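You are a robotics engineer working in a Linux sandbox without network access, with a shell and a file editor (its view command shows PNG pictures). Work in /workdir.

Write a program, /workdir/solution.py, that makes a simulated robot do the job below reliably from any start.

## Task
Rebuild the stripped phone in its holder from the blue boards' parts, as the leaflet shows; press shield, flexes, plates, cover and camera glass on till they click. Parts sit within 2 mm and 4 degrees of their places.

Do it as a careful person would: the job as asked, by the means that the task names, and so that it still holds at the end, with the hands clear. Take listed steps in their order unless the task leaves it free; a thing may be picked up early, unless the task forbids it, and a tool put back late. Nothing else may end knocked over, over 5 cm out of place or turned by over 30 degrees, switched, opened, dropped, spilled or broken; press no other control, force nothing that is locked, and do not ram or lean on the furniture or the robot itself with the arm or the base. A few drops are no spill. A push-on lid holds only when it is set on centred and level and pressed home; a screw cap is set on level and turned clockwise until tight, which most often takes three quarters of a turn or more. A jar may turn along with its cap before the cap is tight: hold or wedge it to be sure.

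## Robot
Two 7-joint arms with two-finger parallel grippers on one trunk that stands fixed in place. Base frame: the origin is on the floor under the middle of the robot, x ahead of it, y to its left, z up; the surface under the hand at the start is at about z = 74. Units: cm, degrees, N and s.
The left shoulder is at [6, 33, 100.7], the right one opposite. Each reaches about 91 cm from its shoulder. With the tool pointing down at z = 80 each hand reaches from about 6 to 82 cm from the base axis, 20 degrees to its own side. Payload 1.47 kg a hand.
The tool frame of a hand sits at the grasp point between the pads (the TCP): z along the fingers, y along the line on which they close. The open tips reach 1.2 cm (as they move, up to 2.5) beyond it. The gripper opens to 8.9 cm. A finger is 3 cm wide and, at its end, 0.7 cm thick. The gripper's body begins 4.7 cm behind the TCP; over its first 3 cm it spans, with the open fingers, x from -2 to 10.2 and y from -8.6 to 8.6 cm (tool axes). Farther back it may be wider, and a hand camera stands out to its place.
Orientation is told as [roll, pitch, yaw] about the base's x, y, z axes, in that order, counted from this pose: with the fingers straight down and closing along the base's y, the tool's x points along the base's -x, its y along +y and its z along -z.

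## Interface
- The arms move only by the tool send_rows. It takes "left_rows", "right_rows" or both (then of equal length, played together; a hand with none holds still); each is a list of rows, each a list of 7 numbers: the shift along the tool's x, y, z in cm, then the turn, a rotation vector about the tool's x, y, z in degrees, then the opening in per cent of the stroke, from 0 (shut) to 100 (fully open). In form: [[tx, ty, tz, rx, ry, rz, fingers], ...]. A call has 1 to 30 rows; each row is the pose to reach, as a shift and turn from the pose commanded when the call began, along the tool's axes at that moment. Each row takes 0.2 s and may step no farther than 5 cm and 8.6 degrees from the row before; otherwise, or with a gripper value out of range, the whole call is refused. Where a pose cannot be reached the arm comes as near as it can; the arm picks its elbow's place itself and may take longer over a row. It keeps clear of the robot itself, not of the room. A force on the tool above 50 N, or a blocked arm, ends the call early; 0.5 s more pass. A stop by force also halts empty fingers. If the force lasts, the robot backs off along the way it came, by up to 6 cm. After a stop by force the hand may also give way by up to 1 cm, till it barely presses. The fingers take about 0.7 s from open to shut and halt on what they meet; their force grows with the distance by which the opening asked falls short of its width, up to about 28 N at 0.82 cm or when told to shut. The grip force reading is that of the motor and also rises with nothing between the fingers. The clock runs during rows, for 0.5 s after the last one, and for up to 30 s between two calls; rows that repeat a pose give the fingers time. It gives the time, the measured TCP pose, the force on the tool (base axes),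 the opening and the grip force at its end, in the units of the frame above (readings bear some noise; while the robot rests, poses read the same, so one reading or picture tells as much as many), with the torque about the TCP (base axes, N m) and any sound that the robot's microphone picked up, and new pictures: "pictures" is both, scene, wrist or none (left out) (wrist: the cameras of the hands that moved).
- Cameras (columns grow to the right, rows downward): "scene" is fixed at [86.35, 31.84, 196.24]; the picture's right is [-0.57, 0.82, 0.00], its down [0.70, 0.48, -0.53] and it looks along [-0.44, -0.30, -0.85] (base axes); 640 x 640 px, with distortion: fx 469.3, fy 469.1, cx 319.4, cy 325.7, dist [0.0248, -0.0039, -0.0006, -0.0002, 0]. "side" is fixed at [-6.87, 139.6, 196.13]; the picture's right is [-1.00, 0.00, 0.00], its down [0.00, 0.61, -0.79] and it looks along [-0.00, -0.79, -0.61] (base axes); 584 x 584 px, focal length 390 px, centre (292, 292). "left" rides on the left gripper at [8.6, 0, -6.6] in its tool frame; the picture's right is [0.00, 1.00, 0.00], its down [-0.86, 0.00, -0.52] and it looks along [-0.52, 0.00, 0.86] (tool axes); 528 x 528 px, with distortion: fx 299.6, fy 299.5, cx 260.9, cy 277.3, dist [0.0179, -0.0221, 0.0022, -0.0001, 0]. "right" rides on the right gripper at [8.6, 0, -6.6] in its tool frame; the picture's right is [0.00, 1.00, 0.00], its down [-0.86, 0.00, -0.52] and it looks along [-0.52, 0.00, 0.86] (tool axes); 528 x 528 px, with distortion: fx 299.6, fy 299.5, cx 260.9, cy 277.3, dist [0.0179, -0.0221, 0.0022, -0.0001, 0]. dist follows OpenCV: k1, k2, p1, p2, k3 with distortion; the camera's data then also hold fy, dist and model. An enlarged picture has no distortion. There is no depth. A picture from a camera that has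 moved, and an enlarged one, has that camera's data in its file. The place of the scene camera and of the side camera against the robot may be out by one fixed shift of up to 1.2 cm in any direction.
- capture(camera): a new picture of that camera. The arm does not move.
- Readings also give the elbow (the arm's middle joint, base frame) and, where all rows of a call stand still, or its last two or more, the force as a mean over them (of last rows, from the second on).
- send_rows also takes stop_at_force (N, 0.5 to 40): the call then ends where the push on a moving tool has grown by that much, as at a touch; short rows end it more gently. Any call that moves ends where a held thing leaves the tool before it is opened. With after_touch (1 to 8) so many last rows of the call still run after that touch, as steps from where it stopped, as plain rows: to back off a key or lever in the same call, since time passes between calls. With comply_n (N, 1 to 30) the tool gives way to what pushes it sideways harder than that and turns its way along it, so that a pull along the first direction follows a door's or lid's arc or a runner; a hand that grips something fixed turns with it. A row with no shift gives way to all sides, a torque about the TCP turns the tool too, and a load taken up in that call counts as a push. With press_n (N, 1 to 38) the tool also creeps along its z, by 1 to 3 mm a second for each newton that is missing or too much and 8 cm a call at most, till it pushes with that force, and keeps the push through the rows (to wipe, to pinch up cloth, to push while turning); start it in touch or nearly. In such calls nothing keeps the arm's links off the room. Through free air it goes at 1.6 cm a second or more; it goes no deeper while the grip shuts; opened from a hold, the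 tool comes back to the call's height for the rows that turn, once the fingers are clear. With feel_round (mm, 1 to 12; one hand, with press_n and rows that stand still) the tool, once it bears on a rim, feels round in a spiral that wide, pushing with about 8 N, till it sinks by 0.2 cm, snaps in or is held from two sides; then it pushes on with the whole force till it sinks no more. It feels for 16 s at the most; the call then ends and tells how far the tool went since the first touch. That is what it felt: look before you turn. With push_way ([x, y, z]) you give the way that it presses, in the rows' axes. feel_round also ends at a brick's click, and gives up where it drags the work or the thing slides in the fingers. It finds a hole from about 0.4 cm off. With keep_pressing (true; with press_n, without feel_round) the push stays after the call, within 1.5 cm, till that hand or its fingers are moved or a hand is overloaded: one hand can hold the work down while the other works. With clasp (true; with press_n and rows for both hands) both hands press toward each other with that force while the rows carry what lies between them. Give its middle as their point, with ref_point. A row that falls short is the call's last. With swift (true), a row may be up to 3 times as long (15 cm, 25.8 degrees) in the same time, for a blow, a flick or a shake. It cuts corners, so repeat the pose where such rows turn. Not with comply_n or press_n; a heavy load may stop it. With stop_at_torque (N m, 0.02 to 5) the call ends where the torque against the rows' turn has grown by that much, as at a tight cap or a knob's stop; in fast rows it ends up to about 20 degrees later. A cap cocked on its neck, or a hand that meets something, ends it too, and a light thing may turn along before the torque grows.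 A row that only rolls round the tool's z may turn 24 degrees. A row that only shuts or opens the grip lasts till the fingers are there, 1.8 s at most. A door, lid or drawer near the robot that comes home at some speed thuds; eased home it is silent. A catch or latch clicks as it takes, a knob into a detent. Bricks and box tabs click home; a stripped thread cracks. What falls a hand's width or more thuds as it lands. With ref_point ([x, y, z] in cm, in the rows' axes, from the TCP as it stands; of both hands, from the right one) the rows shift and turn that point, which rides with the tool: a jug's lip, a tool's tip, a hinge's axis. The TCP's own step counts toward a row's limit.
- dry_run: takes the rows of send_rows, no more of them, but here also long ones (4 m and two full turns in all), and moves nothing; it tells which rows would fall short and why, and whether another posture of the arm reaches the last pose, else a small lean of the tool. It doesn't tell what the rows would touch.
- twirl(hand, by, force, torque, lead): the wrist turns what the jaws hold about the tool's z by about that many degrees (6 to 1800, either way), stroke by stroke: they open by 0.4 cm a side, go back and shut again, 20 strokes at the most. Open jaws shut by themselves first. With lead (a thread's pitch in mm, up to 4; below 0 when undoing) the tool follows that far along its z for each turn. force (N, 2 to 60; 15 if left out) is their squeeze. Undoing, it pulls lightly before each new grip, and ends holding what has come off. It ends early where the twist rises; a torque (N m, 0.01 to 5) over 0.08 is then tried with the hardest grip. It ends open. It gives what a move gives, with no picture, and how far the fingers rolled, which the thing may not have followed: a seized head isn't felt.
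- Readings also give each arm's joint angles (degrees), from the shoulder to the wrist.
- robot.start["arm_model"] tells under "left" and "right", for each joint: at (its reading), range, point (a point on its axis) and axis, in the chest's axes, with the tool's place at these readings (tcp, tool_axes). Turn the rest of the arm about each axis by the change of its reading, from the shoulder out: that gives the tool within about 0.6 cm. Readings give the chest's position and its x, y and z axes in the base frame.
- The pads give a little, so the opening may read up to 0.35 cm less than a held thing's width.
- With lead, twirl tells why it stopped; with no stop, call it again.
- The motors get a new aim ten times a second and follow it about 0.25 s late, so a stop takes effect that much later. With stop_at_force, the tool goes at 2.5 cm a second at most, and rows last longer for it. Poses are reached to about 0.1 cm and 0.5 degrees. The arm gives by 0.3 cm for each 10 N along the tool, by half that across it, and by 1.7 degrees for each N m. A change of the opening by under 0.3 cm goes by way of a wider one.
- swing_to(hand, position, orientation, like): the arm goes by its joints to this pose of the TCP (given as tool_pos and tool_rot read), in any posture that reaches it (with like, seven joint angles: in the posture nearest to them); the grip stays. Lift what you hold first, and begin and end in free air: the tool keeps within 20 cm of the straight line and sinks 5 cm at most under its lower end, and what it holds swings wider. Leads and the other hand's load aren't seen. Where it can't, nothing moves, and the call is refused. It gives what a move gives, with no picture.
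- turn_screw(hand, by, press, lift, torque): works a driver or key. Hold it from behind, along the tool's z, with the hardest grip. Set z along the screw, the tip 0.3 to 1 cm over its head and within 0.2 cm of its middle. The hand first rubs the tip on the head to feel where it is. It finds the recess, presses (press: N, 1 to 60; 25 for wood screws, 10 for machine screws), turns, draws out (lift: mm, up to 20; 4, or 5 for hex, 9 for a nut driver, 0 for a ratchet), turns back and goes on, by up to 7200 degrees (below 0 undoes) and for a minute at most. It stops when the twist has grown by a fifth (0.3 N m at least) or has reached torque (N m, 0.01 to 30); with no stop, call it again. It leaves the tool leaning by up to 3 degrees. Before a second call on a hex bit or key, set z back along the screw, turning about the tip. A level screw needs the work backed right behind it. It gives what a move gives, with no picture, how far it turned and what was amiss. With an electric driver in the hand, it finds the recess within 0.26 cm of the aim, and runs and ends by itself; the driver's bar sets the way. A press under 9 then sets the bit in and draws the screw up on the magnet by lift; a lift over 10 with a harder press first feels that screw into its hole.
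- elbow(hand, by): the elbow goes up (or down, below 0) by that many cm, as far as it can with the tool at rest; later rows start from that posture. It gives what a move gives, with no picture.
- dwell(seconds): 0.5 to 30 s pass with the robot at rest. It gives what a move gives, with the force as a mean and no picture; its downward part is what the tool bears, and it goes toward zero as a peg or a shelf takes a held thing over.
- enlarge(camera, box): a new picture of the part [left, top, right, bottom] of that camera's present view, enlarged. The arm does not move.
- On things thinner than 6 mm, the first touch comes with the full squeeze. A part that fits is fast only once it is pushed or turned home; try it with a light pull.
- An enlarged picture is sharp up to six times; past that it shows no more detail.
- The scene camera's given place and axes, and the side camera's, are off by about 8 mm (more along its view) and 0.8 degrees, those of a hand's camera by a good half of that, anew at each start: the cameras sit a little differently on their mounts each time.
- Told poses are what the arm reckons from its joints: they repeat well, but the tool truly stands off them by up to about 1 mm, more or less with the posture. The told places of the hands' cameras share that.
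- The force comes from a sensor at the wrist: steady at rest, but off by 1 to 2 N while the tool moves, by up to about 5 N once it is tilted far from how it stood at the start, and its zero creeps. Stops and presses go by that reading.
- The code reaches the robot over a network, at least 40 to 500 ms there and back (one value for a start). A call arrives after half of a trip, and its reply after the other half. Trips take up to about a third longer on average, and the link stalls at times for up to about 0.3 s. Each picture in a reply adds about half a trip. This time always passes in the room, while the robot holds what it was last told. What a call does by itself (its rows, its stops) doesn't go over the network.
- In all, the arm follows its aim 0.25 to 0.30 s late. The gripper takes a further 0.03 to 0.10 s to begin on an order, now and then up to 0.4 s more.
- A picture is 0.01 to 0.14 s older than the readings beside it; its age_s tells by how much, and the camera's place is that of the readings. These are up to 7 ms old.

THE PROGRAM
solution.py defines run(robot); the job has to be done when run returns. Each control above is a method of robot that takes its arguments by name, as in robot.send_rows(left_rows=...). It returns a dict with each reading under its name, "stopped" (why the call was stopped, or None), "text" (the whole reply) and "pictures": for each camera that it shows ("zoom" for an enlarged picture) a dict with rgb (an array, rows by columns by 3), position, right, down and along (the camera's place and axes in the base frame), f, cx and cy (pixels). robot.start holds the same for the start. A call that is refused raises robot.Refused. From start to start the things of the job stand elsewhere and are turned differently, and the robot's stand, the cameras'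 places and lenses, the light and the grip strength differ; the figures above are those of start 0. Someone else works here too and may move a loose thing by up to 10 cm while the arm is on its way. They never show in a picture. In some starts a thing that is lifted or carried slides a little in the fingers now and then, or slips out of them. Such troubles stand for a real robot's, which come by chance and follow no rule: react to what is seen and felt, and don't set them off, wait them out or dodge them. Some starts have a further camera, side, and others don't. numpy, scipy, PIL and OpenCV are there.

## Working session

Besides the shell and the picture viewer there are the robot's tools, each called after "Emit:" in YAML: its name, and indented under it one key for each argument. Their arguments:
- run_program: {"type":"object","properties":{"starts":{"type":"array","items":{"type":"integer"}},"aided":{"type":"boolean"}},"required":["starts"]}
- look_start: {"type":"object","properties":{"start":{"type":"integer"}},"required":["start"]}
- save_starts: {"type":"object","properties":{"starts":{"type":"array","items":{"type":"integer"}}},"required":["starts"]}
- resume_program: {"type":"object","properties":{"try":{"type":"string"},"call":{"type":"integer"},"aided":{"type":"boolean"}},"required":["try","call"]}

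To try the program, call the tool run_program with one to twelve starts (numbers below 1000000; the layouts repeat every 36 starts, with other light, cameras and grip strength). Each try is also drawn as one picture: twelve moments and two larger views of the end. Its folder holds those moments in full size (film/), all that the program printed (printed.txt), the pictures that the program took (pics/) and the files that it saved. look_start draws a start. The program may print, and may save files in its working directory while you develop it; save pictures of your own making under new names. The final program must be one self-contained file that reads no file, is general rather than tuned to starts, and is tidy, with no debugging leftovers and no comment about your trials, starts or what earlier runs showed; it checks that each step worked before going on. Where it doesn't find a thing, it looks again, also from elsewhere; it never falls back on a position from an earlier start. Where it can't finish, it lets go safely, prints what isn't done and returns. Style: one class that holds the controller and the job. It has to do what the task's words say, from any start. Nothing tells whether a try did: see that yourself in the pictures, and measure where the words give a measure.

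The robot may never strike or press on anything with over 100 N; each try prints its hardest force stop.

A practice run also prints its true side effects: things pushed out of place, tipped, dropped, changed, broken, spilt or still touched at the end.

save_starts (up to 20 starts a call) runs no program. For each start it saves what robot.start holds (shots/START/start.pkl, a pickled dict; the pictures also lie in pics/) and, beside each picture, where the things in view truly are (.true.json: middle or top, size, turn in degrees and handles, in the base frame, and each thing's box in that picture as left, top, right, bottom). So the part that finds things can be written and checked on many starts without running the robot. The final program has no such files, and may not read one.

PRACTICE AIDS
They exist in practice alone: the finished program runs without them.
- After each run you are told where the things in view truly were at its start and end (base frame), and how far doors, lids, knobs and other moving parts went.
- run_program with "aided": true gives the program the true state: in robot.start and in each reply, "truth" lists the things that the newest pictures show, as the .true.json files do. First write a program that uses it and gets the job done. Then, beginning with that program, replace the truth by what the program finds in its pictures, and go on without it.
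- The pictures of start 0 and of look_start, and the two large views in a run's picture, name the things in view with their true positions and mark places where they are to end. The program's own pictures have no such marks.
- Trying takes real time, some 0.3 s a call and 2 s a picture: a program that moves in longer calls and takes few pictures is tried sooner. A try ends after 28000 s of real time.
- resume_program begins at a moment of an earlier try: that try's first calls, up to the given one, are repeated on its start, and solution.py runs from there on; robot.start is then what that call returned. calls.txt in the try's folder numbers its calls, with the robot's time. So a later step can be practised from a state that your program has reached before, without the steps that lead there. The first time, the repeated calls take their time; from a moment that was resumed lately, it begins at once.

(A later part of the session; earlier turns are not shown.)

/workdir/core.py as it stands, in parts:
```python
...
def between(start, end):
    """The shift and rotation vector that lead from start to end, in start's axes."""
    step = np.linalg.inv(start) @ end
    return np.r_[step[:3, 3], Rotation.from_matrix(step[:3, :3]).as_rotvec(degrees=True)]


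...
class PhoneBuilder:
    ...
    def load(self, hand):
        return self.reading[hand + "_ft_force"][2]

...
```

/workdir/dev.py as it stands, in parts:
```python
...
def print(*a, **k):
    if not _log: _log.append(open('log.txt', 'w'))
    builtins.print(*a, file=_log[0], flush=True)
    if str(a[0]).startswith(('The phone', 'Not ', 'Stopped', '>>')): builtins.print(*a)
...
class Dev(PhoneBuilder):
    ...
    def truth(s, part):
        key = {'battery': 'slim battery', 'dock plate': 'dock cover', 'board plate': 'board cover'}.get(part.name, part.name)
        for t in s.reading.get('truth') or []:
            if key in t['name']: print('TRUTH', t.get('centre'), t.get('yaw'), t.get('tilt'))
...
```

```bash
cd /workdir; sed -n 420,800p core.py
```

```text
    for yaw in yaws:
        turned = moved(frame(rz=yaw), edges)
        cells = np.rint(turned[:, :2] * scale).astype(int) + radius
        kernel = np.zeros((2 * radius + 1,) * 2, np.complex64)
        np.add.at(kernel, (cells[:, 1], cells[:, 0]), (turned[:, 3] + 1j * turned[:, 4]) ** 2 / len(edges))
        scores.append(sum(cv2.filter2D(f(field).copy(), -1, f(kernel).copy(), borderType=cv2.BORDER_CONSTANT)
                          for f in (np.real, np.imag))[inner])
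    score, turn = np.max(scores, 0), np.argmax(scores, 0)
    cells = np.argwhere(score == maximum_filter(score, scale + 1))
    cells = sorted(map(tuple, cells), key=lambda cell: -score[cell])[:30]
    return [(float(score[cell]), frame(*ground[inner][cell], rz=yaws[turn[cell]])) for cell in cells]


class PhoneBuilder:
    """Moves the arms, measures with the hand cameras and does the job."""

    def __init__(self, robot):
        self.robot = robot
        self.reading = robot.start
        usual = dict(pocket=False, clicks=False, eager=False, rings=None, ends=None, traps=(), twist=0, drift=0,
                     pinch=0.3, sure=0.75)
        self.parts = {name: Record(name=name, **{**usual, **entry}) for name, entry in PARTS.items()}
        for part in self.parts.values():
            part.size, part.top, part.grip = max(part.shapes[0][2:4]), part.shapes[0][6], frame(*part.grip)
            part.tried, part.checks = [], 0
            part.edges = ring_outline(part.rings, part.top) if part.rings else outline(part.shapes)
        self.aim = {hand: self.tool(hand) for hand in SIDE}
        self.opening = dict.fromkeys(SIDE, STROKE)
        self.mount = {hand: np.linalg.inv(self.tool(hand)) @ self.camera_of(robot.start["pictures"][hand]) for hand in SIDE}
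        self.phone = {}
        self.floor = {}
        self.board = {}
        self.fitted = {"phone": np.eye(4)}
        self.active = None
        self.clicked = False

    # Arms

    def tool(self, hand):
        pose = frame(*self.reading[hand + "_tool_pos"])
        turn = Rotation.from_euler("xyz", self.reading[hand + "_tool_rot"], degrees=True)
        pose[:3, :3] = turn.as_matrix() @ np.diag([-1, 1, -1])
        return pose

    def gap(self, hand):
        return self.reading[hand + "_finger_gap"]

    def tip(self, hand):
        return self.tool(hand) @ corner(self.gap(hand))

    def load(self, hand):
        return self.reading[hand + "_ft_force"][2]

    def note(self, reply):
        self.reading = reply
        self.clicked |= "snap" in str(reply.get("heard"))

    def move(self, hand, *legs, **options):
        """Runs legs of (tool pose, opening in cm, cm a row); tells whether the last pose was reached."""
        path, here = [], self.aim[hand]
        for target, opening, pace in legs:
            way = between(here, target)
            steps = np.linalg.norm(way.reshape(2, 3), axis=1) / [pace, np.clip(4 * pace, 2, 8)]
            count = max(1, int(np.ceil(steps.max() - 1e-6)))
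            path += [(here @ frame(*(way * k / count)), opening) for k in range(1, count + 1)]
            here = target
        for first in range(0, len(path), 30):
            chunk = path[first:first + 30]
            rows = [[*between(self.aim[hand], pose).tolist(), float(np.clip(100 * opening / STROKE, 0, 100))]
                    for pose, opening in chunk]
            self.note(self.robot.send_rows(**{hand + "_rows": rows}, **options))
            self.aim[hand], self.opening[hand] = chunk[-1]
            if self.reading["stopped"] or "out of reach" in self.reading["text"]:
                self.aim[hand] = self.tool(hand)
                return False
        return True

    def posture(self, hand, target, way):
        """Joint angles for a tool pose, with the elbow up and the wrist turned little; way: the sign of its bend, or 0."""
        model = self.robot.start["arm_model"][hand]
        chest, tool = frame(*self.reading["chest position"]), frame(*model["tcp"])
        chest[:3, :3], tool[:3, :3] = np.transpose(self.reading["chest axes"]), np.transpose(model["tool_axes"])

        def error(angles):
            pose = chest
            for point, axis, turn in zip(np.array(model["point"]), np.array(model["axis"]), angles - model["at"]):
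                pose = pose @ frame(*point, *(axis * turn)) @ frame(*-point)
            wishes = np.array([0.02 * angles[1], 0.04 * (angles[2] - SWIVEL[hand]), 0.01 * angles[4]])
            return np.r_[between(pose @ tool, target), wishes]

        limits = np.array(model["range"], float)
        if way:
            limits[5, int(way < 0)] = 0
        answers = [least_squares(error, [20, 30, SWIVEL[hand], 110, twist, bend, -twist], bounds=limits.T, max_nfev=60)
                   for twist in (60, -60) for bend in (30, -30) if bend * way >= 0]
        return min(answers, key=lambda answer: answer.cost).x.tolist()

    def strain(self, hand, pads):
        """By how much a pose of the pads overstretches the arm or nears the wall."""
        wrist = tool_for(pads, 1) @ frame(z=-HAND_LENGTH)
        x, y, z = apply(np.linalg.inv(wrist), np.add(self.reading["chest position"], SHOULDER[hand]))
        stretch = np.hypot(np.hypot(x, y) - WRIST_OFFSET, z)
        return max(stretch - ARM_REACH, WALL - wrist[1, 3], 0)

    def at_ease(self, hand, pose, height=None):
        """The same place without tilt, turned as much like the pose as the arm follows with ease."""
        yaws = np.clip(heading_of(pose), -EASY_TURN, EASY_TURN) * np.array([1, 0.5, 0]) - 90
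        return min((frame(*level(pose, height)[:3, 3], rz=yaw) for yaw in yaws), key=lambda pads: self.strain(hand, pads))

    def swing(self, hand, target, like):
        """Goes to a tool pose by the joints; tells whether the robot could."""
        turn = Rotation.from_matrix(target[:3, :3] @ np.diag([-1, 1, -1])).as_euler("xyz", degrees=True)
        try:
            self.note(self.robot.swing_to(hand=hand, position=target[:3, 3].tolist(), orientation=turn.tolist(), like=list(like)))
        except self.robot.Refused:
            return False
        self.aim[hand] = self.tool(hand) if self.reading["stopped"] else target
        return not self.reading["stopped"]

    def lift(self, hand, height, opening=None, pace=0.6):
        self.move(hand, (frame(z=height) @ self.aim[hand], self.opening[hand] if opening is None else opening, pace))

    def travel(self, hand, target, opening):
        """Goes over to a tool pose by way of the greater height; the last swing sheds what the rows have strayed."""
        here = self.aim[hand]
        rise = target[2, 3] - here[2, 3]
        legs = [(target, opening, PACE)]
        if rise > 0.2:
            legs = [(frame(z=rise) @ here, self.opening[hand], 2), *legs]
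        elif rise < -0.5:
            legs = [(frame(z=-rise) @ target, opening, PACE), (target, opening, min(2.5, -rise / 2))]
        if not self.move(hand, *legs):
            return False
        self.swing(hand, target, self.reading[hand + "_joint angles"])
        return True

    def cross(self, hand, target, way=0):
        """Goes high over a tool pose by the joints, which sets the elbow afresh."""
        if self.tip(hand)[2, 3] < TABLE + 10:
            self.lift(hand, TABLE + 11 - self.tip(hand)[2, 3], pace=3)
        return self.swing(hand, frame(z=max(TABLE + 13 - target[2, 3], 0)) @ target, self.posture(hand, target, way))

    def reach(self, hand, target, opening):
        """Goes to a tool pose: straight if it is near and the rows get there, else from above."""
        distance, turn = np.linalg.norm(between(self.aim[hand], target).reshape(2, 3), axis=1)
        if distance < 10 and turn < 40 and self.travel(hand, target, opening):
            return True
        self.cross(hand, target)
        return self.travel(hand, target, opening)

    def touch(self, hand, expected, leeway):
        """Lowers the fingers gently on a surface about expected high; returns its height or None."""
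        opening, tip = self.opening[hand], self.aim[hand] @ corner(self.gap(hand))
        near, beyond = (tool_for(level(tip, expected + d), self.gap(hand)) for d in (leeway, -leeway))
        if self.move(hand, (near, opening, 0.5), (beyond, opening, 0.1), stop_at_force=2):
            return None
        return self.tip(hand)[2, 3]

    def push(self, hand):
        """Presses straight down from a touch, harder while nothing has clicked, then lifts off."""
        for force in (6, 14):
            here = self.aim[hand]
            self.move(hand, *[(here, self.opening[hand], 1)] * 7, press_n=force, push_way=(-here[2, :3]).tolist(), comply_n=2)
            self.aim[hand] = self.tool(hand)
            if self.clicked:
                break
        self.lift(hand, 1.4)
        self.aim[hand] = self.tool(hand)

    def park(self, hand):
        rest = tool_for(frame(54, 30 * SIDE[hand], TABLE + 16, rz=-90), self.opening[hand], 31)
        if not self.cross(hand, rest):
            self.travel(hand, rest, self.opening[hand])

    def let_go(self, hand):
        """Lowers what the fingers may hold until it touches, and opens them."""
        if self.gap(hand) > 0.2 and self.reading[hand + "_gripper_force"] > 2.5:
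            down = frame(z=TABLE + 0.2 - self.tip(hand)[2, 3]) @ self.aim[hand]
            self.move(hand, (down, self.opening[hand], 0.5), stop_at_force=2)
            self.lift(hand, 0, opening=self.gap(hand) + 0.5)

    def use(self, hand):
        """Takes the other hand out of the way."""
        if self.active not in (None, hand):
            self.park(self.active)
        self.active = hand

    # Cameras

    @staticmethod
    def camera_of(picture):
        pose = frame(*picture["position"])
        pose[:3, :3] = Rotation.from_matrix(np.stack([picture[k] for k in ("right", "down", "along")], 1)).as_matrix()
        return pose

    def shot(self, hand, picture):
        tool, gap = self.tool(hand), self.gap(hand)
        length = finger_length(gap)
        blocks = [(tool @ frame(0, side * (gap / 2 + y), length - z), np.array(half)) for side in (-1, 1)
                  for y, z, half in ((0.34, 2.95, (1.58, 0.39, 3.0)), (0.9, 3.5, (0.95, 0.5, 3.0)), (0.9, 6.5, (1.9, 1.9, 2.3)))]
        return Record(image=np.sqrt(picture["rgb"].astype(np.float32) / 255), tool=tool, blocks=blocks,
                      camera=tool @ self.mount[hand], dist=picture.get("dist", np.zeros(5)),
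                      focal=np.array([picture["f"], picture.get("fy", picture["f"])]),
                      centre=np.array([picture["cx"], picture["cy"]]))

    def capture(self, hand):
        return self.shot(hand, self.robot.capture(camera=hand)["pictures"][hand])

    def look(self, hand, point, size):
        """An enlarged picture that shows a square of this size around a point."""
        lens = self.robot.start["pictures"][hand]
        x, y, z = apply(np.linalg.inv(self.tool(hand) @ self.mount[hand]), point)
        width = lens["rgb"].shape[0]
        side = int(np.clip(max(size, 8) * lens["f"] / z, width / 6, width))
        left, top = (int(np.clip(c + lens["f"] * t / z - side / 2, 0, width - side)) for c, t in ((lens["cx"], x), (lens["cy"], y)))
        reply = self.robot.enlarge(camera=hand, box=[left, top, left + side, top + side])
        return self.shot(hand, reply["pictures"]["zoom"])

    def calibrate(self, hand):
        """Finds how the camera sits on its mount from the fingers' outline."""
        shot = self.look(hand, apply(self.tool(hand), [0, 0, 1.2]), self.gap(hand) + 4)
        shot.blocks = []
        edges = moved(np.linalg.inv(self.mount[hand]), finger_outline(self.gap(hand)))
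        pose, quality = fit([shot], edges, shot.camera, (1, 1, 1, 0, 0, 0), (0.5, 0.5, 0.5, 0.1, 0.1, 0.4))
        self.mount[hand] = self.mount[hand] @ np.linalg.inv(pose) @ shot.camera
        return quality > 0.6

    def board_outline(self, hand):
        edges = [outline([BOARDS[hand]], spacing=0.4)]
        edges += [moved(frame(*part.home, PEDESTAL), outline(part.shapes[:1], spacing=0.4))
                  for part in self.parts.values() if part.hand == hand]
        return np.vstack(edges)

    def phone_outline(self):
        """The edges of the phone as far as it is built, and the boxes that hide some of them."""
        pockets = [(*part.seat[1:3], part.shapes[0][2] + POCKET_PLAY, part.shapes[0][3] + POCKET_PLAY, 0.1, 0, RIB_HEIGHT)
                   for part in self.parts.values() if part.pocket and part.name not in self.fitted]
        edges = np.vstack([outline([BEZEL], walls=True, sign=1), outline([HOLDER], spacing=0.4)]
                          + [outline([pocket], inward=True, walls=True, sign=1) for pocket in pockets])
        length, breadth = RIM[2:4]
        walls = [(s * (length / 2 + 0.1), 0, 0.2, breadth, 0, 0, RIM[6]) for s in (-1, 1)]
        walls += [(0, s * (breadth / 2 + 0.1), length, 0.2, 0, 0, RIM[6]) for s in (-1, 1)]
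        boxes = [block(np.eye(4), wall) for wall in walls]
        boxes += [block(pose, self.parts[name].shapes[0], 0.04) for name, pose in self.fitted.items() if name != "phone"]
        return edges, boxes

    def measure_phone(self, hand, blocks=(), near=True):
        """Where the phone appears from the arm's present posture; near: it was measured closely before."""
        edges, boxes = self.phone_outline()
        guess = self.phone[hand]
        boxes = [*((guess @ pose, half) for pose, half in boxes), *blocks]
        shots, results = [self.look(hand, guess[:3, 3], 17)], [(guess, 0.45)]
        if not near:
            results.append(fit(shots, edges, guess, (0.4, 0.4, 0, 0, 0, 1.6), (0.5, 0.5, 0.3, 0.5, 0.5, 2), boxes))
        else:
            results.append(fit(shots, edges, guess, (0.15, 0.15, 0, 0, 0, 0.6), (0.1, 0.1, 0.05, 0.1, 0.1, 0.2), boxes))
        if results[1][1] < 0.75:
            pose, quality = fit(shots, edges, guess, (0.5, 0.5, 0.5, 0, 0, 0), (0.3, 0.3, 0.3, 0.1, 0.1, 0.5), boxes)
            results.append((pose, quality - 0.08))
        return max(results, key=lambda result: result[1])[0]

    # The job

    def survey(self, hand):
        """Calibrates a hand's camera and finds its board and the phone, from another place if need be."""
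        yaws = np.arange(-136, -43, 2)
        for x, y, height in ((60, 18, 21), (64, 14, 27), (56, 24, 27), (64, 22, 16)):
            if not self.cross(hand, tool_for(frame(x, y * SIDE[hand], TABLE + height, rz=-90), 5, 31)):
                continue
            self.move(hand, (self.aim[hand], 6, 1))
            if not self.calibrate(hand):
                continue
            shot = self.capture(hand)
            for found, edges, middle, span, lies, scale in (
                    (self.board, self.board_outline(hand), (68, 18 * SIDE[hand], TABLE + PEDESTAL), 36, BOARD_THICKNESS, 4),
                    (self.phone, self.phone_outline()[0], (72, 5, TABLE + FLOOR_HEIGHT), 25, FLOOR_HEIGHT, 6)):
                _, pose = search([shot], edges, middle, span, yaws, scale)[0]
                pose, quality = fit([shot], edges, level(pose, TABLE + lies), (0.5, 0.5, 0, 0, 0, 2), (1, 1, 0, 0, 0, 3))
                if quality > 0.65:
                    found[hand] = pose
            if hand in self.board and hand in self.phone:
                return
        raise RuntimeError(f"the {hand} hand's camera does not find its board and the phone")

    def sound(self, hand, place):
        """The height at which the fingertips meet a surface that is seen at this place."""
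        for _ in range(3):
            self.reach(hand, tool_for(level(place) @ frame(z=1.6), 1), 1)
            height = self.touch(hand, place[2, 3], 0.4)
            self.lift(hand, 2, pace=1)
            if height is not None and abs(height - place[2, 3]) < 0.25:
                return height
        raise RuntimeError(f"the {hand} hand does not feel a surface where it is seen")

    def study(self, hand):
        """Takes the heights of a hand's board and of the phone's floor by touch, and measures the phone."""
        self.use(hand)
        self.board[hand][2, 3] = self.sound(hand, self.board[hand] @ frame(0, -9 if hand == "right" else -8))
        for part in self.parts.values():
            if part.hand == hand:
                part.pose = part.pedestal = self.board[hand] @ frame(*part.home, PEDESTAL)
        self.reach(hand, tool_for(level(self.phone[hand]) @ frame(0.8, -0.3, 1.6), 1), 1)
        self.phone[hand] = self.measure_phone(hand, near=False)
        middle = self.phone[hand] @ frame(0.8, -0.3)
        self.floor[hand] = self.sound(hand, middle) - middle[2, 3]

    def seat_of(self, part):
        """The part's place in the phone's frame."""
        return self.fitted[part.seat[0]] @ frame(*part.seat[1:])

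    def goal(self, part, phone):
        """A part's seat in the phone as seen, level and at the height at which the fingers meet it."""
        doubt = np.clip((phone[2, 3] - self.phone[part.hand][2, 3]) / 2, -0.05, 0.05)
        return level(frame(z=self.floor[part.hand] - doubt) @ phone @ self.seat_of(part))

    def near_seat(self, part):
        return np.linalg.norm((part.pose - self.goal(part, self.phone[part.hand]))[:3, 3]) < 1.1

    def table(self, hand):
        return self.board[hand][2, 3] - BOARD_THICKNESS

    def obstacles(self, part):
        """Boxes round all that stands on the table but this part."""
        phone = self.phone[part.hand]
        boxes = [block(phone, HOLDER), block(phone, BEZEL), *(block(self.board[hand], BOARDS[hand]) for hand in SIDE)]
        boxes += [(phone @ pose, half) for pose, half in self.phone_outline()[1]]
        for other in self.parts.values():
            boxes.append(block(other.pedestal, (0, 0, *0.75 * np.array(other.shapes[0][2:4]), 0, 0, 0)))
            if other is not part and other.name not in self.fitted:
                boxes += [block(other.pose, shape) for shape in other.shapes]
        return boxes

    def buried(self, part, pose):
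        """Whether a pose puts a part inside what is known to stand there."""
        return headroom(apply(pose, [[0, 0, part.top]]), self.table(part.hand), self.obstacles(part)) < -0.3

    def holds(self, part):
        return abs(self.gap(part.hand) - part.width) < 0.2 and self.reading[part.hand + "_gripper_force"] > 2.5

    def view(self, part, pose):
        return self.look(part.hand, pose[:3, 3], part.size + 2.5)

    def measure(self, part, place, reach, spread):
        """Measures a part that should lie at a place, or else near it; returns its pose and the fit's quality."""
        shots, step = [self.view(part, place)], np.clip(12 / part.size, 1, 8)
        pose, quality = fit(shots, part.edges, place, reach, spread)
        if quality < 0.8:
            yaws = yaw_of(place) + np.arange(-30, 30, step)
            found = search(shots, part.edges, place[:3, 3] + [0, 0, part.top], 1.5, yaws, 20)[:4]
            tilt = np.linalg.inv(level(place, 0)) @ place
            other, better = max((fit(shots, part.edges, level(match, 0) @ tilt, (0.15, 0.15, 0, 0, 0, step),
                                     (0.3, 0.3, 0.1, 0, 0, step)) for _, match in found), key=lambda result: result[1])
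            if better > quality + 0.08:
                return other, better
        return pose, quality

    def approach(self, part, place):
        """Brings the open fingers over a place and measures the part there; returns how well it is seen, or 0."""
        for _ in range(2):
            over = self.at_ease(part.hand, place @ part.grip, max(place[2, 3], TABLE + 1.2) + 1.6)
            if not self.reach(part.hand, tool_for(over, part.width), min(part.width + 0.7, STROKE)):
                return 0
            pose, quality = self.measure(part, place, (0.5, 0.5, 0, 0, 0, 2), (1, 1, 0, 0, 0, 1))
            if quality < 0.66 or self.buried(part, pose):
                return 0
            shift, place = between(place, pose), pose
            if np.linalg.norm(shift[:2]) < 0.7 and abs(shift[5]) < 4:
                break
        part.pose = place
        return quality

    def seek(self, part, place, span, turn):
        """Looks from two sides for a part within span cm and turn degrees of a place; returns likely poses, best first."""
        x, y, shots = *place[:2, 3], []
        for side in (-6, 6):
            self.reach(part.hand, tool_for(frame(x - 8, y + side, TABLE + span, rz=-90), 0, 31), 0)
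            shots.append(self.look(part.hand, [x, y, TABLE + 1], 2 * span + part.size))
        edges, step = outline(part.shapes), np.clip(12 / part.size, 1.5, 8)
        yaws = yaw_of(place) + np.arange(-turn, turn, step)
        others = [other.pose for other in self.parts.values() if other is not part and other.size < 1.6 * part.size]
        found = []
```

```bash
cd /workdir; sed -n 800,1120p core.py; cat dev.py mk.py ed.py m0.py
```

```text
        found = []
        for height in TABLE + np.arange(5) * 0.5:
            matches = [level(match, height) for _, match in search(shots, edges, [x, y, height + part.top], span, yaws, 10)]
            for match in [match for match in matches if all(apart(match, other) > 0.3 for other in others)][:4]:
                flat = fit(shots, edges, match, (0.15, 0.15, 0.3, 0, 0, step), (0.3, 0.3, 0.3, 0, 0, step))
                tilted = fit(shots, edges, flat[0], (0, 0, 0.3, 25, 25, 0), (0.3, 0.3, 0.3, 15, 15, step))
                found.append(tilted if tilted[1] > flat[1] + 0.08 else flat)
        poses = []
        for pose, quality in sorted(found, key=lambda result: 0.01 * apart(result[0], place) - result[1]):
            if quality > 0.5 and all(apart(pose, other) > 0.7 for other in poses) and not self.buried(part, pose):
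                poses.append(pose)
        return poses[:3]

    def confirm(self, part, place):
        """Checks by sight and touch that a part lies at a place, and leaves the open fingers over it."""
        quality = self.approach(part, place)
        if not quality or tilt_of(part.pose) > 8 or part.clicks and self.near_seat(part):
            return quality > part.sure
        proud = self.feel(part, part.spots[0] if part.pocket else (0, 0, part.top))
        self.lift(part.hand, 1.3)
        if proud is None:
            return False
        height = part.pose[2, 3] + proud
        quality = self.approach(part, frame(z=proud) @ part.pose)
        misfit = height - part.pose[2, 3]
        part.pose = frame(z=misfit) @ part.pose
        return quality > part.sure - 0.06 and abs(misfit) < 0.2

    def locate(self, part):
        """Finds a part that is not where it was and leaves the open fingers over it."""
        last = part.pose
        for place in ((last, 8, 60), (last, 12, 180), (self.board[part.hand], 14, 180), (self.phone[part.hand], 12, 180)):
            if any(self.confirm(part, pose) for pose in self.seek(part, *place)):
                return
        raise RuntimeError(f"the {part.name} is not found lying where it can be gripped")

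    def best_grip(self, part):
        """The pads' frame and width that suit a part where it lies: the usual ones, unless others have more room."""
        _, _, length, breadth, radius, bottom, top = part.shapes[0]
        depth, boxes = part.grip[2, 3], self.obstacles(part)
        shallow = part.pose @ frame(z=max(top - 0.25, bottom + 0.05, depth) - depth)
        grips = [(part.grip, part.width, -0.2 * (tilt_of(part.pose) < 6) - 0.5 * self.near_seat(part))]
        for turn, width, side in ((0, length, breadth), (90, breadth, length), (-90, breadth, length), (180, length, breadth)):
            grips += [(frame(rz=turn) @ frame(0, share * (side - 2 * radius), depth, rx=roll), width, 0.3 * abs(share) - roll / 400)
                      for share in (0, -0.2, 0.2, -0.4, 0.4) for roll in (0, -20, -40) if width + 0.7 < STROKE]

        def cost(grip, width, bother):
            pads = shallow @ grip
            room = headroom(apply(pads, hand_points(width)), self.table(part.hand), boxes)
            failures = sum(np.exp(-np.linalg.norm(between(grip, tried) / [1, 1, 1, 30, 30, 30])) for tried in part.tried)
            bother += abs(heading_of(pads)) / 600 + abs(pads[2, 0]) + 2 * self.strain(part.hand, pads) + 0.2 * failures
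            return bother - min(3 * room + 0.15, room / 2, 0.1)

        grip, width, _ = min(grips, key=lambda entry: cost(*entry))
        part.tried.append(grip)
        return grip, width

    def free_wrist(self, part):
        """Bends the wrist the other way if the arm, as it stands over a part, could not carry it to its seat."""
        hand, here = part.hand, self.aim[part.hand]
        there = level(self.goal(part, self.phone[hand]), 0) @ np.linalg.inv(level(part.pose, 0)) @ here
        if "short" in self.robot.dry_run(**{hand + "_rows": [[*between(here, there).tolist(), 50]]})["text"]:
            self.cross(hand, here, -self.reading[hand + "_joint angles"][5])
            self.travel(hand, here, self.opening[hand])
            self.approach(part, part.pose)

    def pick(self, part):
        """Lifts a part from where it was measured; returns its pose in the tool's frame, or None."""
        hand, width = part.hand, part.width
        wide, squeeze = self.opening[hand], width - part.pinch
        grip = tool_for(part.pose @ part.grip, width)
        self.move(hand, (frame(z=1) @ grip, wide, 1))
        for deeper in (0, 0.09, 0.18):
            target = frame(z=-deeper) @ grip
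            free = self.move(hand, (frame(z=0.3) @ target, wide, 0.35), (target, wide, 0.15), stop_at_force=3)
            if not free:
                short = self.tip(hand)[2, 3] + 0.02 - (target @ corner(width))[2, 3]
                target = frame(z=max(short, 0)) @ target
            self.move(hand, (target, wide, 1), (target, width + 0.1, 1), (target, squeeze, 1))
            on_pads = self.gap(hand) > width - (0.03 if part.top < 0.2 else 0.06)
            if on_pads or self.clicked or not free or deeper > 0.1 or not self.holds(part):
                break
            self.move(hand, (target, wide, 1))
        if self.clicked:
            squeeze = wide
            self.move(hand, (target, wide, 1))
        held = np.linalg.inv(self.tool(hand)) @ part.pose
        height = max(TABLE + 3 + 0.1 * part.size - part.pose[2, 3], 1 + 0.1 * part.size)
        self.move(hand, (frame(z=0.3) @ target, squeeze, 0.3), (frame(z=height) @ target, squeeze, 0.8))
        return held if self.holds(part) else None

    def regard(self, part, held):
        """Measures how a part sits in the fingers, which centre it; returns its pose in the tool's frame, or None."""
        if not self.holds(part):
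            return None
        tool, pads, pivot = self.tool(part.hand), corner(part.width), part.grip
        guess = tool @ pads @ frame(0, *(np.linalg.inv(pads) @ held @ pivot)[1:3, 3])
        length, sag = part.shapes[0][2], 2 if part.width < 0.6 else 0
        pose, quality = fit([self.view(part, tool @ held)], moved(np.linalg.inv(pivot), part.edges), guess,
                            (0, 0.5, 0, 0, 0, 0.3 * length + 2 * part.twist),
                            (0.005 + 0.004 * part.twist, 0.3, 0, sag, sag / 5, 0.06 * length + part.twist))
        return np.linalg.inv(tool) @ (pose if quality > 0.5 else guess) @ np.linalg.inv(pivot)

    def release(self, part, target):
        """Opens the fingers at a tool pose, or just above it if they bear on something there."""
        hand, squeeze, ajar = part.hand, self.opening[part.hand], part.width + AJAR
        unloaded = self.load(hand)
        self.move(hand, (frame(z=0.4) @ target, squeeze, 0.4), (target, squeeze, 0.2))
        if self.load(hand) > unloaded + 0.9:
            target = frame(z=0.04 + (self.load(hand) - unloaded) / 28) @ target
            self.move(hand, (target, squeeze, 1))
        above = frame(z=1.3) @ target
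        self.move(hand, (target, ajar, 1), (target, ajar, 1), (above, ajar, 0.45), (above, min(ajar + 1.8, STROKE), 1))

    def carry(self, part, held, place, height):
        """Carries a part to a height over a place; returns its pose in the tool's frame, or notes where it may have fallen."""
        hand, start = part.hand, part.pose
        part.pose, hover = place, frame(z=height) @ place @ np.linalg.inv(held)
        if not self.travel(hand, hover, self.opening[hand]):
            if not self.holds(part):
                here = level(self.tool(hand) @ held, start[2, 3])
                part.pose = frame(*(start - here)[:3, 3] * min(2 * PACE / (apart(start, here) + 1e-6), 1)) @ here
                return None
            if not (self.cross(hand, hover) and self.travel(hand, hover, self.opening[hand])) and self.holds(part):
                raise RuntimeError(f"the {hand} hand does not get the {part.name} to its place")
        return self.regard(part, held)

    def place(self, part, held):
        """Carries a part to its seat and lets it go; tells whether it got there."""
        hand, height = part.hand, 1.2 - part.shapes[0][5] - 0.6 * self.seat_of(part)[2, 3]
        held = self.carry(part, held, self.goal(part, self.phone[hand]), height)
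        if held is None:
            return False
        phone = self.measure_phone(hand, [block(self.tool(hand) @ held, part.shapes[0], 0.05)])
        drop = max(part.clear - (np.linalg.inv(held) @ corner(part.width))[2, 3], 0.02)
        self.release(part, self.goal(part, phone) @ frame(0, DRAG * part.width + part.drift, drop) @ np.linalg.inv(held))
        return True

    def set_aside(self, part):
        """Lays a part flat on the clear table before the holder if it lies badly for its usual grip; tells whether it does."""
        grip, width = self.best_grip(part)
        if grip is part.grip and tilt_of(part.pose) < 6 and abs(heading_of(part.pose)) < EASY_TURN:
            return False
        hand, loose = part.hand, Record(**{**vars(part), "grip": grip, "width": width})
        over = frame(z=max(TABLE + 1.2 - part.pose[2, 3], 0) + 1.6) @ tool_for(part.pose @ grip, width)
        if not self.reach(hand, over, width + 0.7):
            return True
        pose, quality = self.measure(part, part.pose, (0.4, 0.4, 0, 0, 0, 2), (0.5, 0.5, 0, 0, 0, 1))
        loose.pose = pose if quality > 0.66 else part.pose
        held = self.pick(loose)
        if held is not None:
            inward = (90 - SIDE[hand] * round(yaw_of(grip))) % 360 - 90
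            yaw = SIDE[hand] * (inward - np.clip(inward, -40, 100)) - 90
            spot = frame(*apply(self.phone[hand], CLEARING)[:2], self.table(hand) - min(part.shapes[0][5], 0), rz=yaw)
            held = self.carry(loose, held, spot, 3.5 + 0.1 * part.size)
        if held is not None:
            drop = max(self.table(hand) - (spot @ np.linalg.inv(held) @ corner(width))[2, 3], 0) + 0.08
            self.release(loose, frame(z=drop) @ spot @ np.linalg.inv(held))
            part.tried.clear()
        part.pose = loose.pose
        return True

    def inspect(self, part, phone):
        """Measures a part in the phone; returns its pose in its seat's frame, or None."""
        seat, turn = phone @ self.seat_of(part), 1.5 if part.pocket else 5
        pose, quality = self.measure(part, seat @ frame(z=0.1 * part.clicks), (0.3, 0.3, 0, 0, 0, turn),
                                     (0.2, 0.2, 0.006 * part.size, 0, 0, turn))
        if quality < 0.6:
            return None
        offset = level(np.linalg.inv(seat) @ pose, 0)
        part.pose = self.goal(part, phone) @ offset
        return offset

    def feel(self, part, spot):
        """Sets the shut fingertips on a spot of a part; returns how proud it stands, or None."""
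        place = self.at_ease(part.hand, part.pose @ frame(*spot))
        self.reach(part.hand, tool_for(frame(z=1) @ place, 0.1), 0.1)
        height = self.touch(part.hand, place[2, 3] + 0.15, 0.4)
        return None if height is None else height - place[2, 3]

    def slide(self, part, offset, wedge):
        """Draws a part toward its seat under a fingertip.

        wedge: if the way is across the phone, the fingers' slant bears on the part's rear edge instead.
        """
        hand = part.hand
        spot = np.array(max(part.ends or part.spots, key=lambda point: np.linalg.norm(apply(offset, point) - point)))
        way = spot - apply(offset, spot)
        wedge &= abs(way[1]) > abs(way[0])
        if wedge:
            breadth = next(shape[3] for shape in part.shapes if shape[6] == spot[2])
            spot = spot - [0, np.sign(way[1]) * (breadth / 2 + 0.1), 0]
        if self.feel(part, spot) is not None:
            down = frame(z=-0.1) @ self.aim[hand]
            way = part.pose[:3, :3] @ way * (1 + (0.15 if wedge else 0.08 if part.pocket else 0.02) / np.linalg.norm(way))
            self.move(hand, (down, 0.1, 1), (down, 0.1, 1), *[(frame(*way) @ down, 0.1, 0.1)] * 3)
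        self.lift(hand, 1.3)
        self.lift(hand, 0, opening=STROKE)

    def press(self, part):
        """Feels whether a part lies flat, and presses it if it has to click; tells whether it is home."""
        slack = 0.01 * part.checks
        for spot in part.spots:
            proud = self.feel(part, spot)
            if part.clicks and proud is not None and -0.15 < proud < 0.25 + 2 * slack:
                self.push(part.hand)
            else:
                self.lift(part.hand, 1.3)
        if part.clicks or proud is None:
            return part.clicks and self.clicked
        flat = -0.12 - slack < proud < (0.08 if part.pocket else 0.13) + slack
        if flat and part.pocket:
            self.floor[part.hand] += np.clip((proud - 0.025) / 2, -0.04, 0.04)
        return flat

    def settle(self, part):
        """Checks a part that lies under the open fingers at its seat and brings it home; tells whether it is."""
        for attempt in range(4):
            offset = self.inspect(part, self.measure_phone(part.hand))
            if offset is None:
                if not self.clicked:
                    return False
                offset = np.eye(4)
            if self.clicked or sits(part, offset, 0.01 * attempt):
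                if self.press(part):
                    self.fitted[part.name] = self.seat_of(part) @ offset
                    return True
            elif part.eager or apart(offset, np.eye(4)) > 1 or abs(yaw_of(offset)) > (12 if part.pocket else MAX_TURN):
                return False
            part.checks += 1
            self.slide(part, offset, part.pocket and attempt != 2)
        return False

    def fit_part(self, part):
        """Picks, places and checks a part, and fetches it again where it goes astray."""
        self.use(part.hand)
        self.clicked, unchecked = False, self.fitted.pop(part.name, None) is not None
        for attempt in range(12):
            find = self.confirm if attempt else self.approach
            if attempt % 4 == 3 and not self.near_seat(part) or not find(part, part.pose):
                self.locate(part)
            if not ((unchecked or self.clicked) and self.near_seat(part)):
                unchecked = True
                if (attempt or apart(part.pose, part.pedestal) > 0.7) and self.set_aside(part):
                    continue
                self.free_wrist(part)
                held = self.pick(part)
                if held is None or not self.place(part, held):
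                    continue
            part.eager &= attempt < 7
            if self.settle(part):
                return
            unchecked = False
        raise RuntimeError(f"the {part.name} does not go home")

    def review(self, names):
        """Looks once more at loose parts in the phone, and refits any that has left its place."""
        hand = self.active
        self.reach(hand, tool_for(level(self.phone[hand]) @ frame(0, -6.5, 4), 0), 0)
        phone = self.measure_phone(hand)
        parts = [self.parts[name] for name in names]
        offsets = [self.inspect(Record(**{**vars(part), "hand": hand}), phone) for part in parts]
        for part, offset in zip(parts, offsets):
            if offset is None or not sits(part, offset, 0.04):
                self.fit_part(part)

    def prepare(self):
        for hand in SIDE:
            self.survey(hand)
        self.active = "left"
        for hand in ("right", "left"):
            self.study(hand)

    def work(self):
        try:
            self.prepare()
            for part in self.parts.values():
                if part.traps:
                    self.review(part.traps)
                self.fit_part(part)
        except (RuntimeError, self.robot.Refused) as trouble:
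            print("Stopped:", trouble)
        if self.active:
            self.let_go(self.active)
            self.park(self.active)
        missing = [name for name in self.parts if name not in self.fitted]
        print("Not fitted: " + ", ".join(missing) if missing else "The phone is rebuilt.")


def run(robot):
    PhoneBuilder(robot).work()

# ---------------- debugging harness ----------------
import pickle, base64, time, zlib
np.set_printoptions(suppress=True, linewidth=200, precision=3)
import builtins
_log = []
def print(*a, **k):
    if not _log: _log.append(open('log.txt', 'w'))
    builtins.print(*a, file=_log[0], flush=True)
    if str(a[0]).startswith(('The phone', 'Not ', 'Stopped', '>>')): builtins.print(*a)
_fit = fit; _n = [0]; TAG = ['']; QUIET = [False]; LAST = []
def overlay(shot, edges, pose, blocks):
    im = np.ascontiguousarray((shot.image ** 1.5 * 255).astype('u1')[..., ::-1])
    v = sight(shot, edges, pose, blocks)
    im = cv2.resize(im, None, fx=2, fy=2, interpolation=cv2.INTER_CUBIC)
    for p in v.pixels: cv2.circle(im, tuple(np.rint((p * 2 + .5) * 16).astype(int)), 20, (0, 0, 255), -1, cv2.LINE_AA, 4)
    return im
def fit(shots, edges, guess, reach, spread, blocks=()):
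    pose, q = _fit(shots, edges, guess, reach, spread, blocks); LAST[:] = [shots]
    if QUIET[0]: return pose, q
    _n[0] += 1
    name = f'f{_n[0]:03d}_{TAG[0]}'
    print(f'  fit {name} q={q:.2f} d={between(guess, pose)} at {pose[:3,3]} {yaw_of(pose):.2f}')
    cv2.imwrite(name + '.jpg', np.hstack([overlay(s, edges, pose, blocks) for s in shots]), [1, 88])
    ss = [{**vars(s), 'image': np.rint(s.image ** 2 * 255).astype('u1')} for s in shots]
    pickle.dump((ss, edges, guess, reach, spread, blocks, pose, q), open(name + '.pkl', 'wb'))
    return pose, q
USUAL = ('t:', 'left_', 'right_', 'chest', 'left joints allow', 'right joints allow', 'stopped in')
class Spy:
    def __init__(s, robot, n=0): s._r = robot; s.start = robot.start; s.Refused = robot.Refused; s.n = n
    def __getattr__(s, k):
        f = getattr(s._r, k)
        def g(**kw):
            try: r = f(**kw)
            except s.Refused as e:
                print('REFUSED', k, str(e)[:300]); raise
            if k == 'dry_run':
                s.n += 1; print(f'#{s.n} DRY', {a: (b if a != 'text' else b[:400]) for a, b in r.items() if a in ('text', 'stopped')}); return r
            s.n += 1
            if k in ('capture', 'enlarge'): return r
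            h = kw.get('hand') or ('left' if 'left_rows' in kw else 'right')
            o = Record(reading=r); T = PhoneBuilder.tool(o, h) @ corner(r[h + '_finger_gap'])
            e = between(level(T), T)[3:5]
            print(f"#{s.n} t{r['t']} {h[0]} tip {T[:3,3]} yaw {yaw_of(T):.1f} tilt {e.round(1)} gap {r[h+'_finger_gap']} {r[h+'_gripper_force']}N F {r[h+'_ft_force']} E {np.rint(r[h+'_elbow']).astype(int)} J {np.rint(r[h+'_joint angles']).astype(int)}", str(r['stopped'] or '')[:75], *[l[:260] for l in r['text'].split('\n') if l and not l.strip().startswith(USUAL+('hardest','stops so')) and 'joints allow' not in l])
            return r
        return g
KEEP = ('aim', 'opening', 'mount', 'correction', 'phone', 'floor', 'board', 'fitted', 'active')
class Dev(PhoneBuilder):
    def __init__(s, robot):
        st = pickle.loads(zlib.decompress(base64.b64decode(STATE))) if STATE else None
        spy = Spy(robot, st['n'] if st else 0)
        if st: spy.start = {**robot.start, 'pictures': {h: {**p, 'rgb': np.zeros((528, 528, 3), 'u1')} for h, p in st['lens'].items()}}
        super().__init__(spy)
        if st:
            for k, v in st['vars'].items(): setattr(s, k, v)
            for n, p in st['poses'].items(): s.parts[n].pose = p; s.parts[n].pedestal = s.board[s.parts[n].hand] @ frame(*s.parts[n].home, PEDESTAL)
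    def save(s, name):
        st = dict(n=s.robot.n, vars={k: v for k, v in vars(s).items() if k not in ('robot', 'reading', 'parts')}, poses={n: getattr(p, 'pose', None) for n, p in s.parts.items()}, peds={n: getattr(p, 'pedestal', None) for n, p in s.parts.items()},
                  lens={h: {k: v for k, v in s.robot.start['pictures'][h].items() if k != 'rgb'} for h in SIDE})
        pickle.dump(st, open(f'state_{s.robot.n:03d}.pkl', 'wb')); print(f'== {name}: state {s.robot.n} t={s.reading["t"]}')
    def fit_part(s, part):
        s.save(part.name); TAG[0] = part.name.replace(' ', '_'); return super().fit_part(part)
    def inspect(s, part, *a, **k):
        r = super().inspect(part, *a, **k); print('RESULT', part.name, None if r is None else between(np.eye(4), r)[[0, 1, 5]]); return r
    def review(s, names):
        s.save('review'); TAG[0] = 'review'; return super().review(names)
    def feel(s, part, *a, **k):
        r = super().feel(part, *a, **k); print('HEIGHT', part.name, r if r is None else round(r, 3)); return r
    def slide(s, part, *a, **k):
        print('SLIDE', part.name); return super().slide(part, *a, **k)
    def pick(s, part, *a, **k):
        r = super().pick(part, *a, **k); print('GRIP', part.name, None if r is None else (np.linalg.inv(r) @ corner(part.width))[:3, 3]); return r
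    def seek(s, part, place, *a):
        QUIET[0] = True; r = super().seek(part, place, *a); QUIET[0] = False
        if LAST: cv2.imwrite(f'seek{s.robot.n}.jpg', np.hstack([overlay(x, outline(part.shapes), r[0] if r else place, ()) for x in LAST[0]]), [1, 80])
        print('SEEK', part.name, place[:3, 3], a, [(p[:3, 3].round(2).tolist(), round(yaw_of(p)), round(tilt_of(p))) for p in r]); s.truth(part); return r
    def truth(s, part):
        key = {'battery': 'slim battery', 'dock plate': 'dock cover', 'board plate': 'board cover'}.get(part.name, part.name)
        for t in s.reading.get('truth') or []:
            if key in t['name']: print('TRUTH', t.get('centre'), t.get('yaw'), t.get('tilt'))
    def best_grip(s, part):
        g, w = super().best_grip(part)
        _, _, _, _, _, bottom, top = part.shapes[0]; depth = part.grip[2, 3]
        pads = part.pose @ frame(z=max(top - 0.25, bottom + 0.05, depth) - depth) @ g
        print('CHOICE', part.name, 'usual' if g is part.grip else (round(yaw_of(g)), g[:3, 3].round(2).tolist(), round(tilt_of(g))), 'room', round(headroom(apply(pads, hand_points(w)), s.table(part.hand), s.obstacles(part)), 2),
              'strain', round(s.strain(part.hand, pads), 1), 'part', part.pose[:3, 3].round(2), round(yaw_of(part.pose)), round(tilt_of(part.pose))); s.truth(part)
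        return g, w
    def release(s, part, target):
        print('TARGET', (target @ corner(part.width))[:3, 3]); return super().release(part, target)
    def snap(s, hand, point, size, name):
        sh = s.look(hand, point, size); cv2.imwrite(name + '.png', (sh.image ** 1.5 * 255).astype('u1')[..., ::-1]); return sh
# python3 mk.py            -> final program
# python3 mk.py main.py [state.pkl] -> debug build with that run()
import sys,base64,zlib
s=open('core.py').read()
if len(sys.argv)>1:
    st=base64.b64encode(zlib.compress(open(sys.argv[2],'rb').read())).decode() if len(sys.argv)>2 else ''
    s+=f'\nSTATE={st!r}\n'+open('dev.py').read()+'\n'+open(sys.argv[1]).read()
open('solution.py','w').write(s); compile(s,'solution.py','exec')
# tiny edit helper: rep(old,new), method(name,text)
import re
S={'s':open('/workdir/core.py').read()}
def rep(a,b):
    assert S['s'].count(a)==1,(S['s'].count(a),a); S['s']=S['s'].replace(a,b)
def method(name,text,indent='    '):
    s=S['s']; m=re.search(r'^'+indent+r'def '+name+r'\(',s,re.M); assert m,name
    e=re.compile(r'^\n+(?=('+indent+r'(def |# |@))|def |class )',re.M).search(s,m.end())
    S['s']=s[:m.start()]+(text.strip('\n')+'\n' if text else '')+s[e.start()+(0 if text else 1):]
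def save(): open('/workdir/core.py','w').write(S['s']); compile(S['s'],'core','exec')
def run(robot):
    b=Dev(robot); b.work(); b.save('end')
```

```bash
cd /workdir; cat m8.py; cat tmp/dv.py; nproc; free -g | head -2; cat runs/038_start1/drop_front*.pkl | wc -c; python3 - <<'E'
import pickle,glob
d=pickle.load(open(glob.glob('runs/038_start1/drop_front*.pkl')[0],'rb'))
print(d.keys()); print(d['truth']); print(d['before'].keys() if isinstance(d['before'],dict) else type(d['before']))
E
```

```text
def pack(sh): return {**vars(sh), 'image': np.rint(sh.image ** 2 * 255).astype('u1')}
class Data(Dev):
    def overview(s, hand):
        x, y = (s.board[hand][:2, 3] + s.phone[hand][:2, 3]) / 2
        s.cross(hand, tool_for(frame(x - 8, y, TABLE + 22, rz=-90), 0, 31)); s.lift(hand, 0, opening=0)
        r = s.robot.capture(camera=hand); s.seen = r.get('truth') or []
        return pack(s.shot(hand, r['pictures'][hand]))
    def true_of(s, part, things):
        key = {'dock plate': 'dock cover', 'board plate': 'board cover', 'battery': 'slim battery'}.get(part.name, part.name)
        return next((t for t in things or [] if key in t['name']), None)
    def drop(s, part, f):
        hand = part.hand; s.use(hand); s.clicked = False
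        before = s.overview(hand)
        if not s.approach(part, part.pose): return 'noapp'
        held = s.pick(part)
        if held is None: return 'nogrip'
        try: goal = s.goal(part, s.phone[hand])
        except KeyError: goal = level(s.phone[hand]) @ frame(-4, 1, .5)
        here = s.aim[hand]; end = frame(z=1.2) @ goal @ np.linalg.inv(held); end[2, 3] = max(here[2, 3], end[2, 3]); way = between(here, end)
        n = int(np.ceil(np.linalg.norm(way[:3]) / PACE)); k = int(f * n)
        s.move(hand, *[(here @ frame(*(way * min(j, n) / n)), s.opening[hand] if j <= k else part.width + .25, 1.3) for j in range(1, k + 5)])
        tip = s.tip(hand); after = s.overview(hand); t = s.true_of(part, s.seen); views = []
        if t:
            x, y, z = t['centre']
            for dx, dy in ((-3, -5), (-3, 5), (5, 0)):
                s.reach(hand, tool_for(frame(x + dx - 2.6, y + dy, TABLE + 6, rz=-90), 0, 31), 0)
                views.append(pack(s.look(hand, [x, y, TABLE + 1], part.size + 5)))
        pickle.dump(dict(name=part.name, before=before, after=after, truth=t, views=views, tip=tip, pedestal=part.pose, obstacles=s.obstacles(part), table=s.table(hand),
                         poses={n: p.pose for n, p in s.parts.items()}, phone=s.phone[hand], fitted=dict(s.fitted)), open(f'drop_{part.name.replace(" ", "_")}.pkl', 'wb'))
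        if t: part.pose = frame(*t['centre'], rz=t['yaw'])
        return t and (t['tilt'], t['centre'][2])
def run(robot):
    QUIET[0] = True
    b = Data(robot); rng = np.random.default_rng(int(abs(robot.start['left_tool_pos'][0]) * 100) + 1); out = []
    late = robot.start['left_tool_pos'][1] * 100 % 3 < 1
    b.prepare()
    for i, part in enumerate(b.parts.values()):
        try:
            if late and i < 10: b.fit_part(part)
            else: out.append(f'{part.name[:9]} {b.drop(part, min(rng.uniform(0, 1.05), 1))}')
        except (RuntimeError, robot.Refused) as e: out.append(part.name + ' ERR')
    print('>>', ' | '.join(out))
    raise SystemError('end of harness')
# montage of first close view of each drop whose truth tilt passes a filter
import sys,glob,pickle,cv2,numpy as np
lo,hi=float(sys.argv[1]),float(sys.argv[2]); ims=[]; N=260
for f in sorted(glob.glob('/workdir/runs/038_*/drop_*.pkl')):
    d=pickle.load(open(f,'rb')); t=d['truth']
    if not t or not lo<=t['tilt']<=hi: continue
    for k in (0,2):
        im=d['views'][k]['image']; c=im.shape[0]//2; r=int(c*0.62)
        im=cv2.resize(((im[c-r:c+r,c-r:c+r]/255.)**.7*255).astype('u1')[...,::-1].copy(),(N,N),interpolation=cv2.INTER_AREA)
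        cv2.putText(im,f"{f.split('/')[-2][9:]} {d['name'][:11]} {t['tilt']}",(3,14),0,.5,(0,255,255),1); ims.append(im)
cols=6; ims+=[ims[0]*0]*(-len(ims)%cols)
cv2.imwrite('/workdir/tmp/a.png',np.vstack([np.hstack(ims[i:i+cols]) for i in range(0,len(ims),cols)]))
2
               total        used        free      shared  buff/cache   available
Mem:               3           0           2           0           0           3
4211116
dict_keys(['name', 'before', 'after', 'truth', 'views', 'tip', 'pedestal', 'obstacles', 'table', 'poses', 'phone', 'fitted'])
{'name': 'front camera', 'centre': [65.7, 18.4, 74.3], 'size': [0.9, 0.9, 0.5], 'yaw': 89.0, 'tilt': 180, 'foot_top_z': [74.0, 74.5]}
dict_keys(['image', 'tool', 'blocks', 'camera', 'dist', 'focal', 'centre'])
```

```bash
cd /workdir; cat > tmp/df.py <<'E'
import sys,glob,pickle,cv2,numpy as np
sys.path.insert(0,'/workdir')
from core import *
def un(s): return Record(**{**s,'image':np.sqrt(s['image'].astype(np.float32)/255)})
files=sorted(glob.glob('/workdir/runs/038_*/drop_*.pkl'))
def load(f):
    d=Record(**pickle.load(open(f,'rb'))); d.before=un(d.before); d.after=un(d.after); d.views=[un(v) for v in d.views]; d.tag=f.split('/')[-2][9:]+' '+d.name; return d
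if __name__=='__main__':
    ims=[]
    for f in files[int(sys.argv[1])::int(sys.argv[2])][:6]:
        d=load(f); print(d.tag,between(d.before.camera,d.after.camera).round(2),d.truth and (d.truth['centre'],d.truth['tilt']))
        df=np.linalg.norm(cv2.GaussianBlur(d.after.image-d.before.image,(0,0),1),axis=2)
        a=(d.after.image**1.5*255).astype('u1')[...,::-1]
        ims.append(np.hstack([a,np.dstack([(df*1500).clip(0,255).astype('u1')]*3)]))
    cv2.imwrite('/workdir/tmp/a.png',np.vstack([np.hstack(ims[i:i+2]) for i in (0,2,4)]))
E
python3 tmp/df.py 2 17
```

```text
1 battery flex [ 0.07 -0.05  0.04 -0.1  -0.17 -0.2 ] ([71.2, 11.7, 75.8], 5)
2 battery flex [ 0.1  -0.03  0.02 -0.   -0.34  0.19] ([71.9, 7.9, 76.0], 11)
5 battery flex [ 0.04 -0.09  0.01 -0.3  -0.08 -0.15] ([60.7, -15.1, 74.6], 10)
6 battery flex [ 0.04 -0.    0.01 -0.   -0.   -0.  ] ([67.6, 10.4, 76.4], 1)
8 battery flex [-0.03  0.01  0.    0.   -0.26 -0.26] ([70.2, -21.9, 74.6], 10)
9 battery [-0.01  0.07 -0.01  0.3   0.09  0.05] ([68.8, 6.6, 76.1], 0)
```

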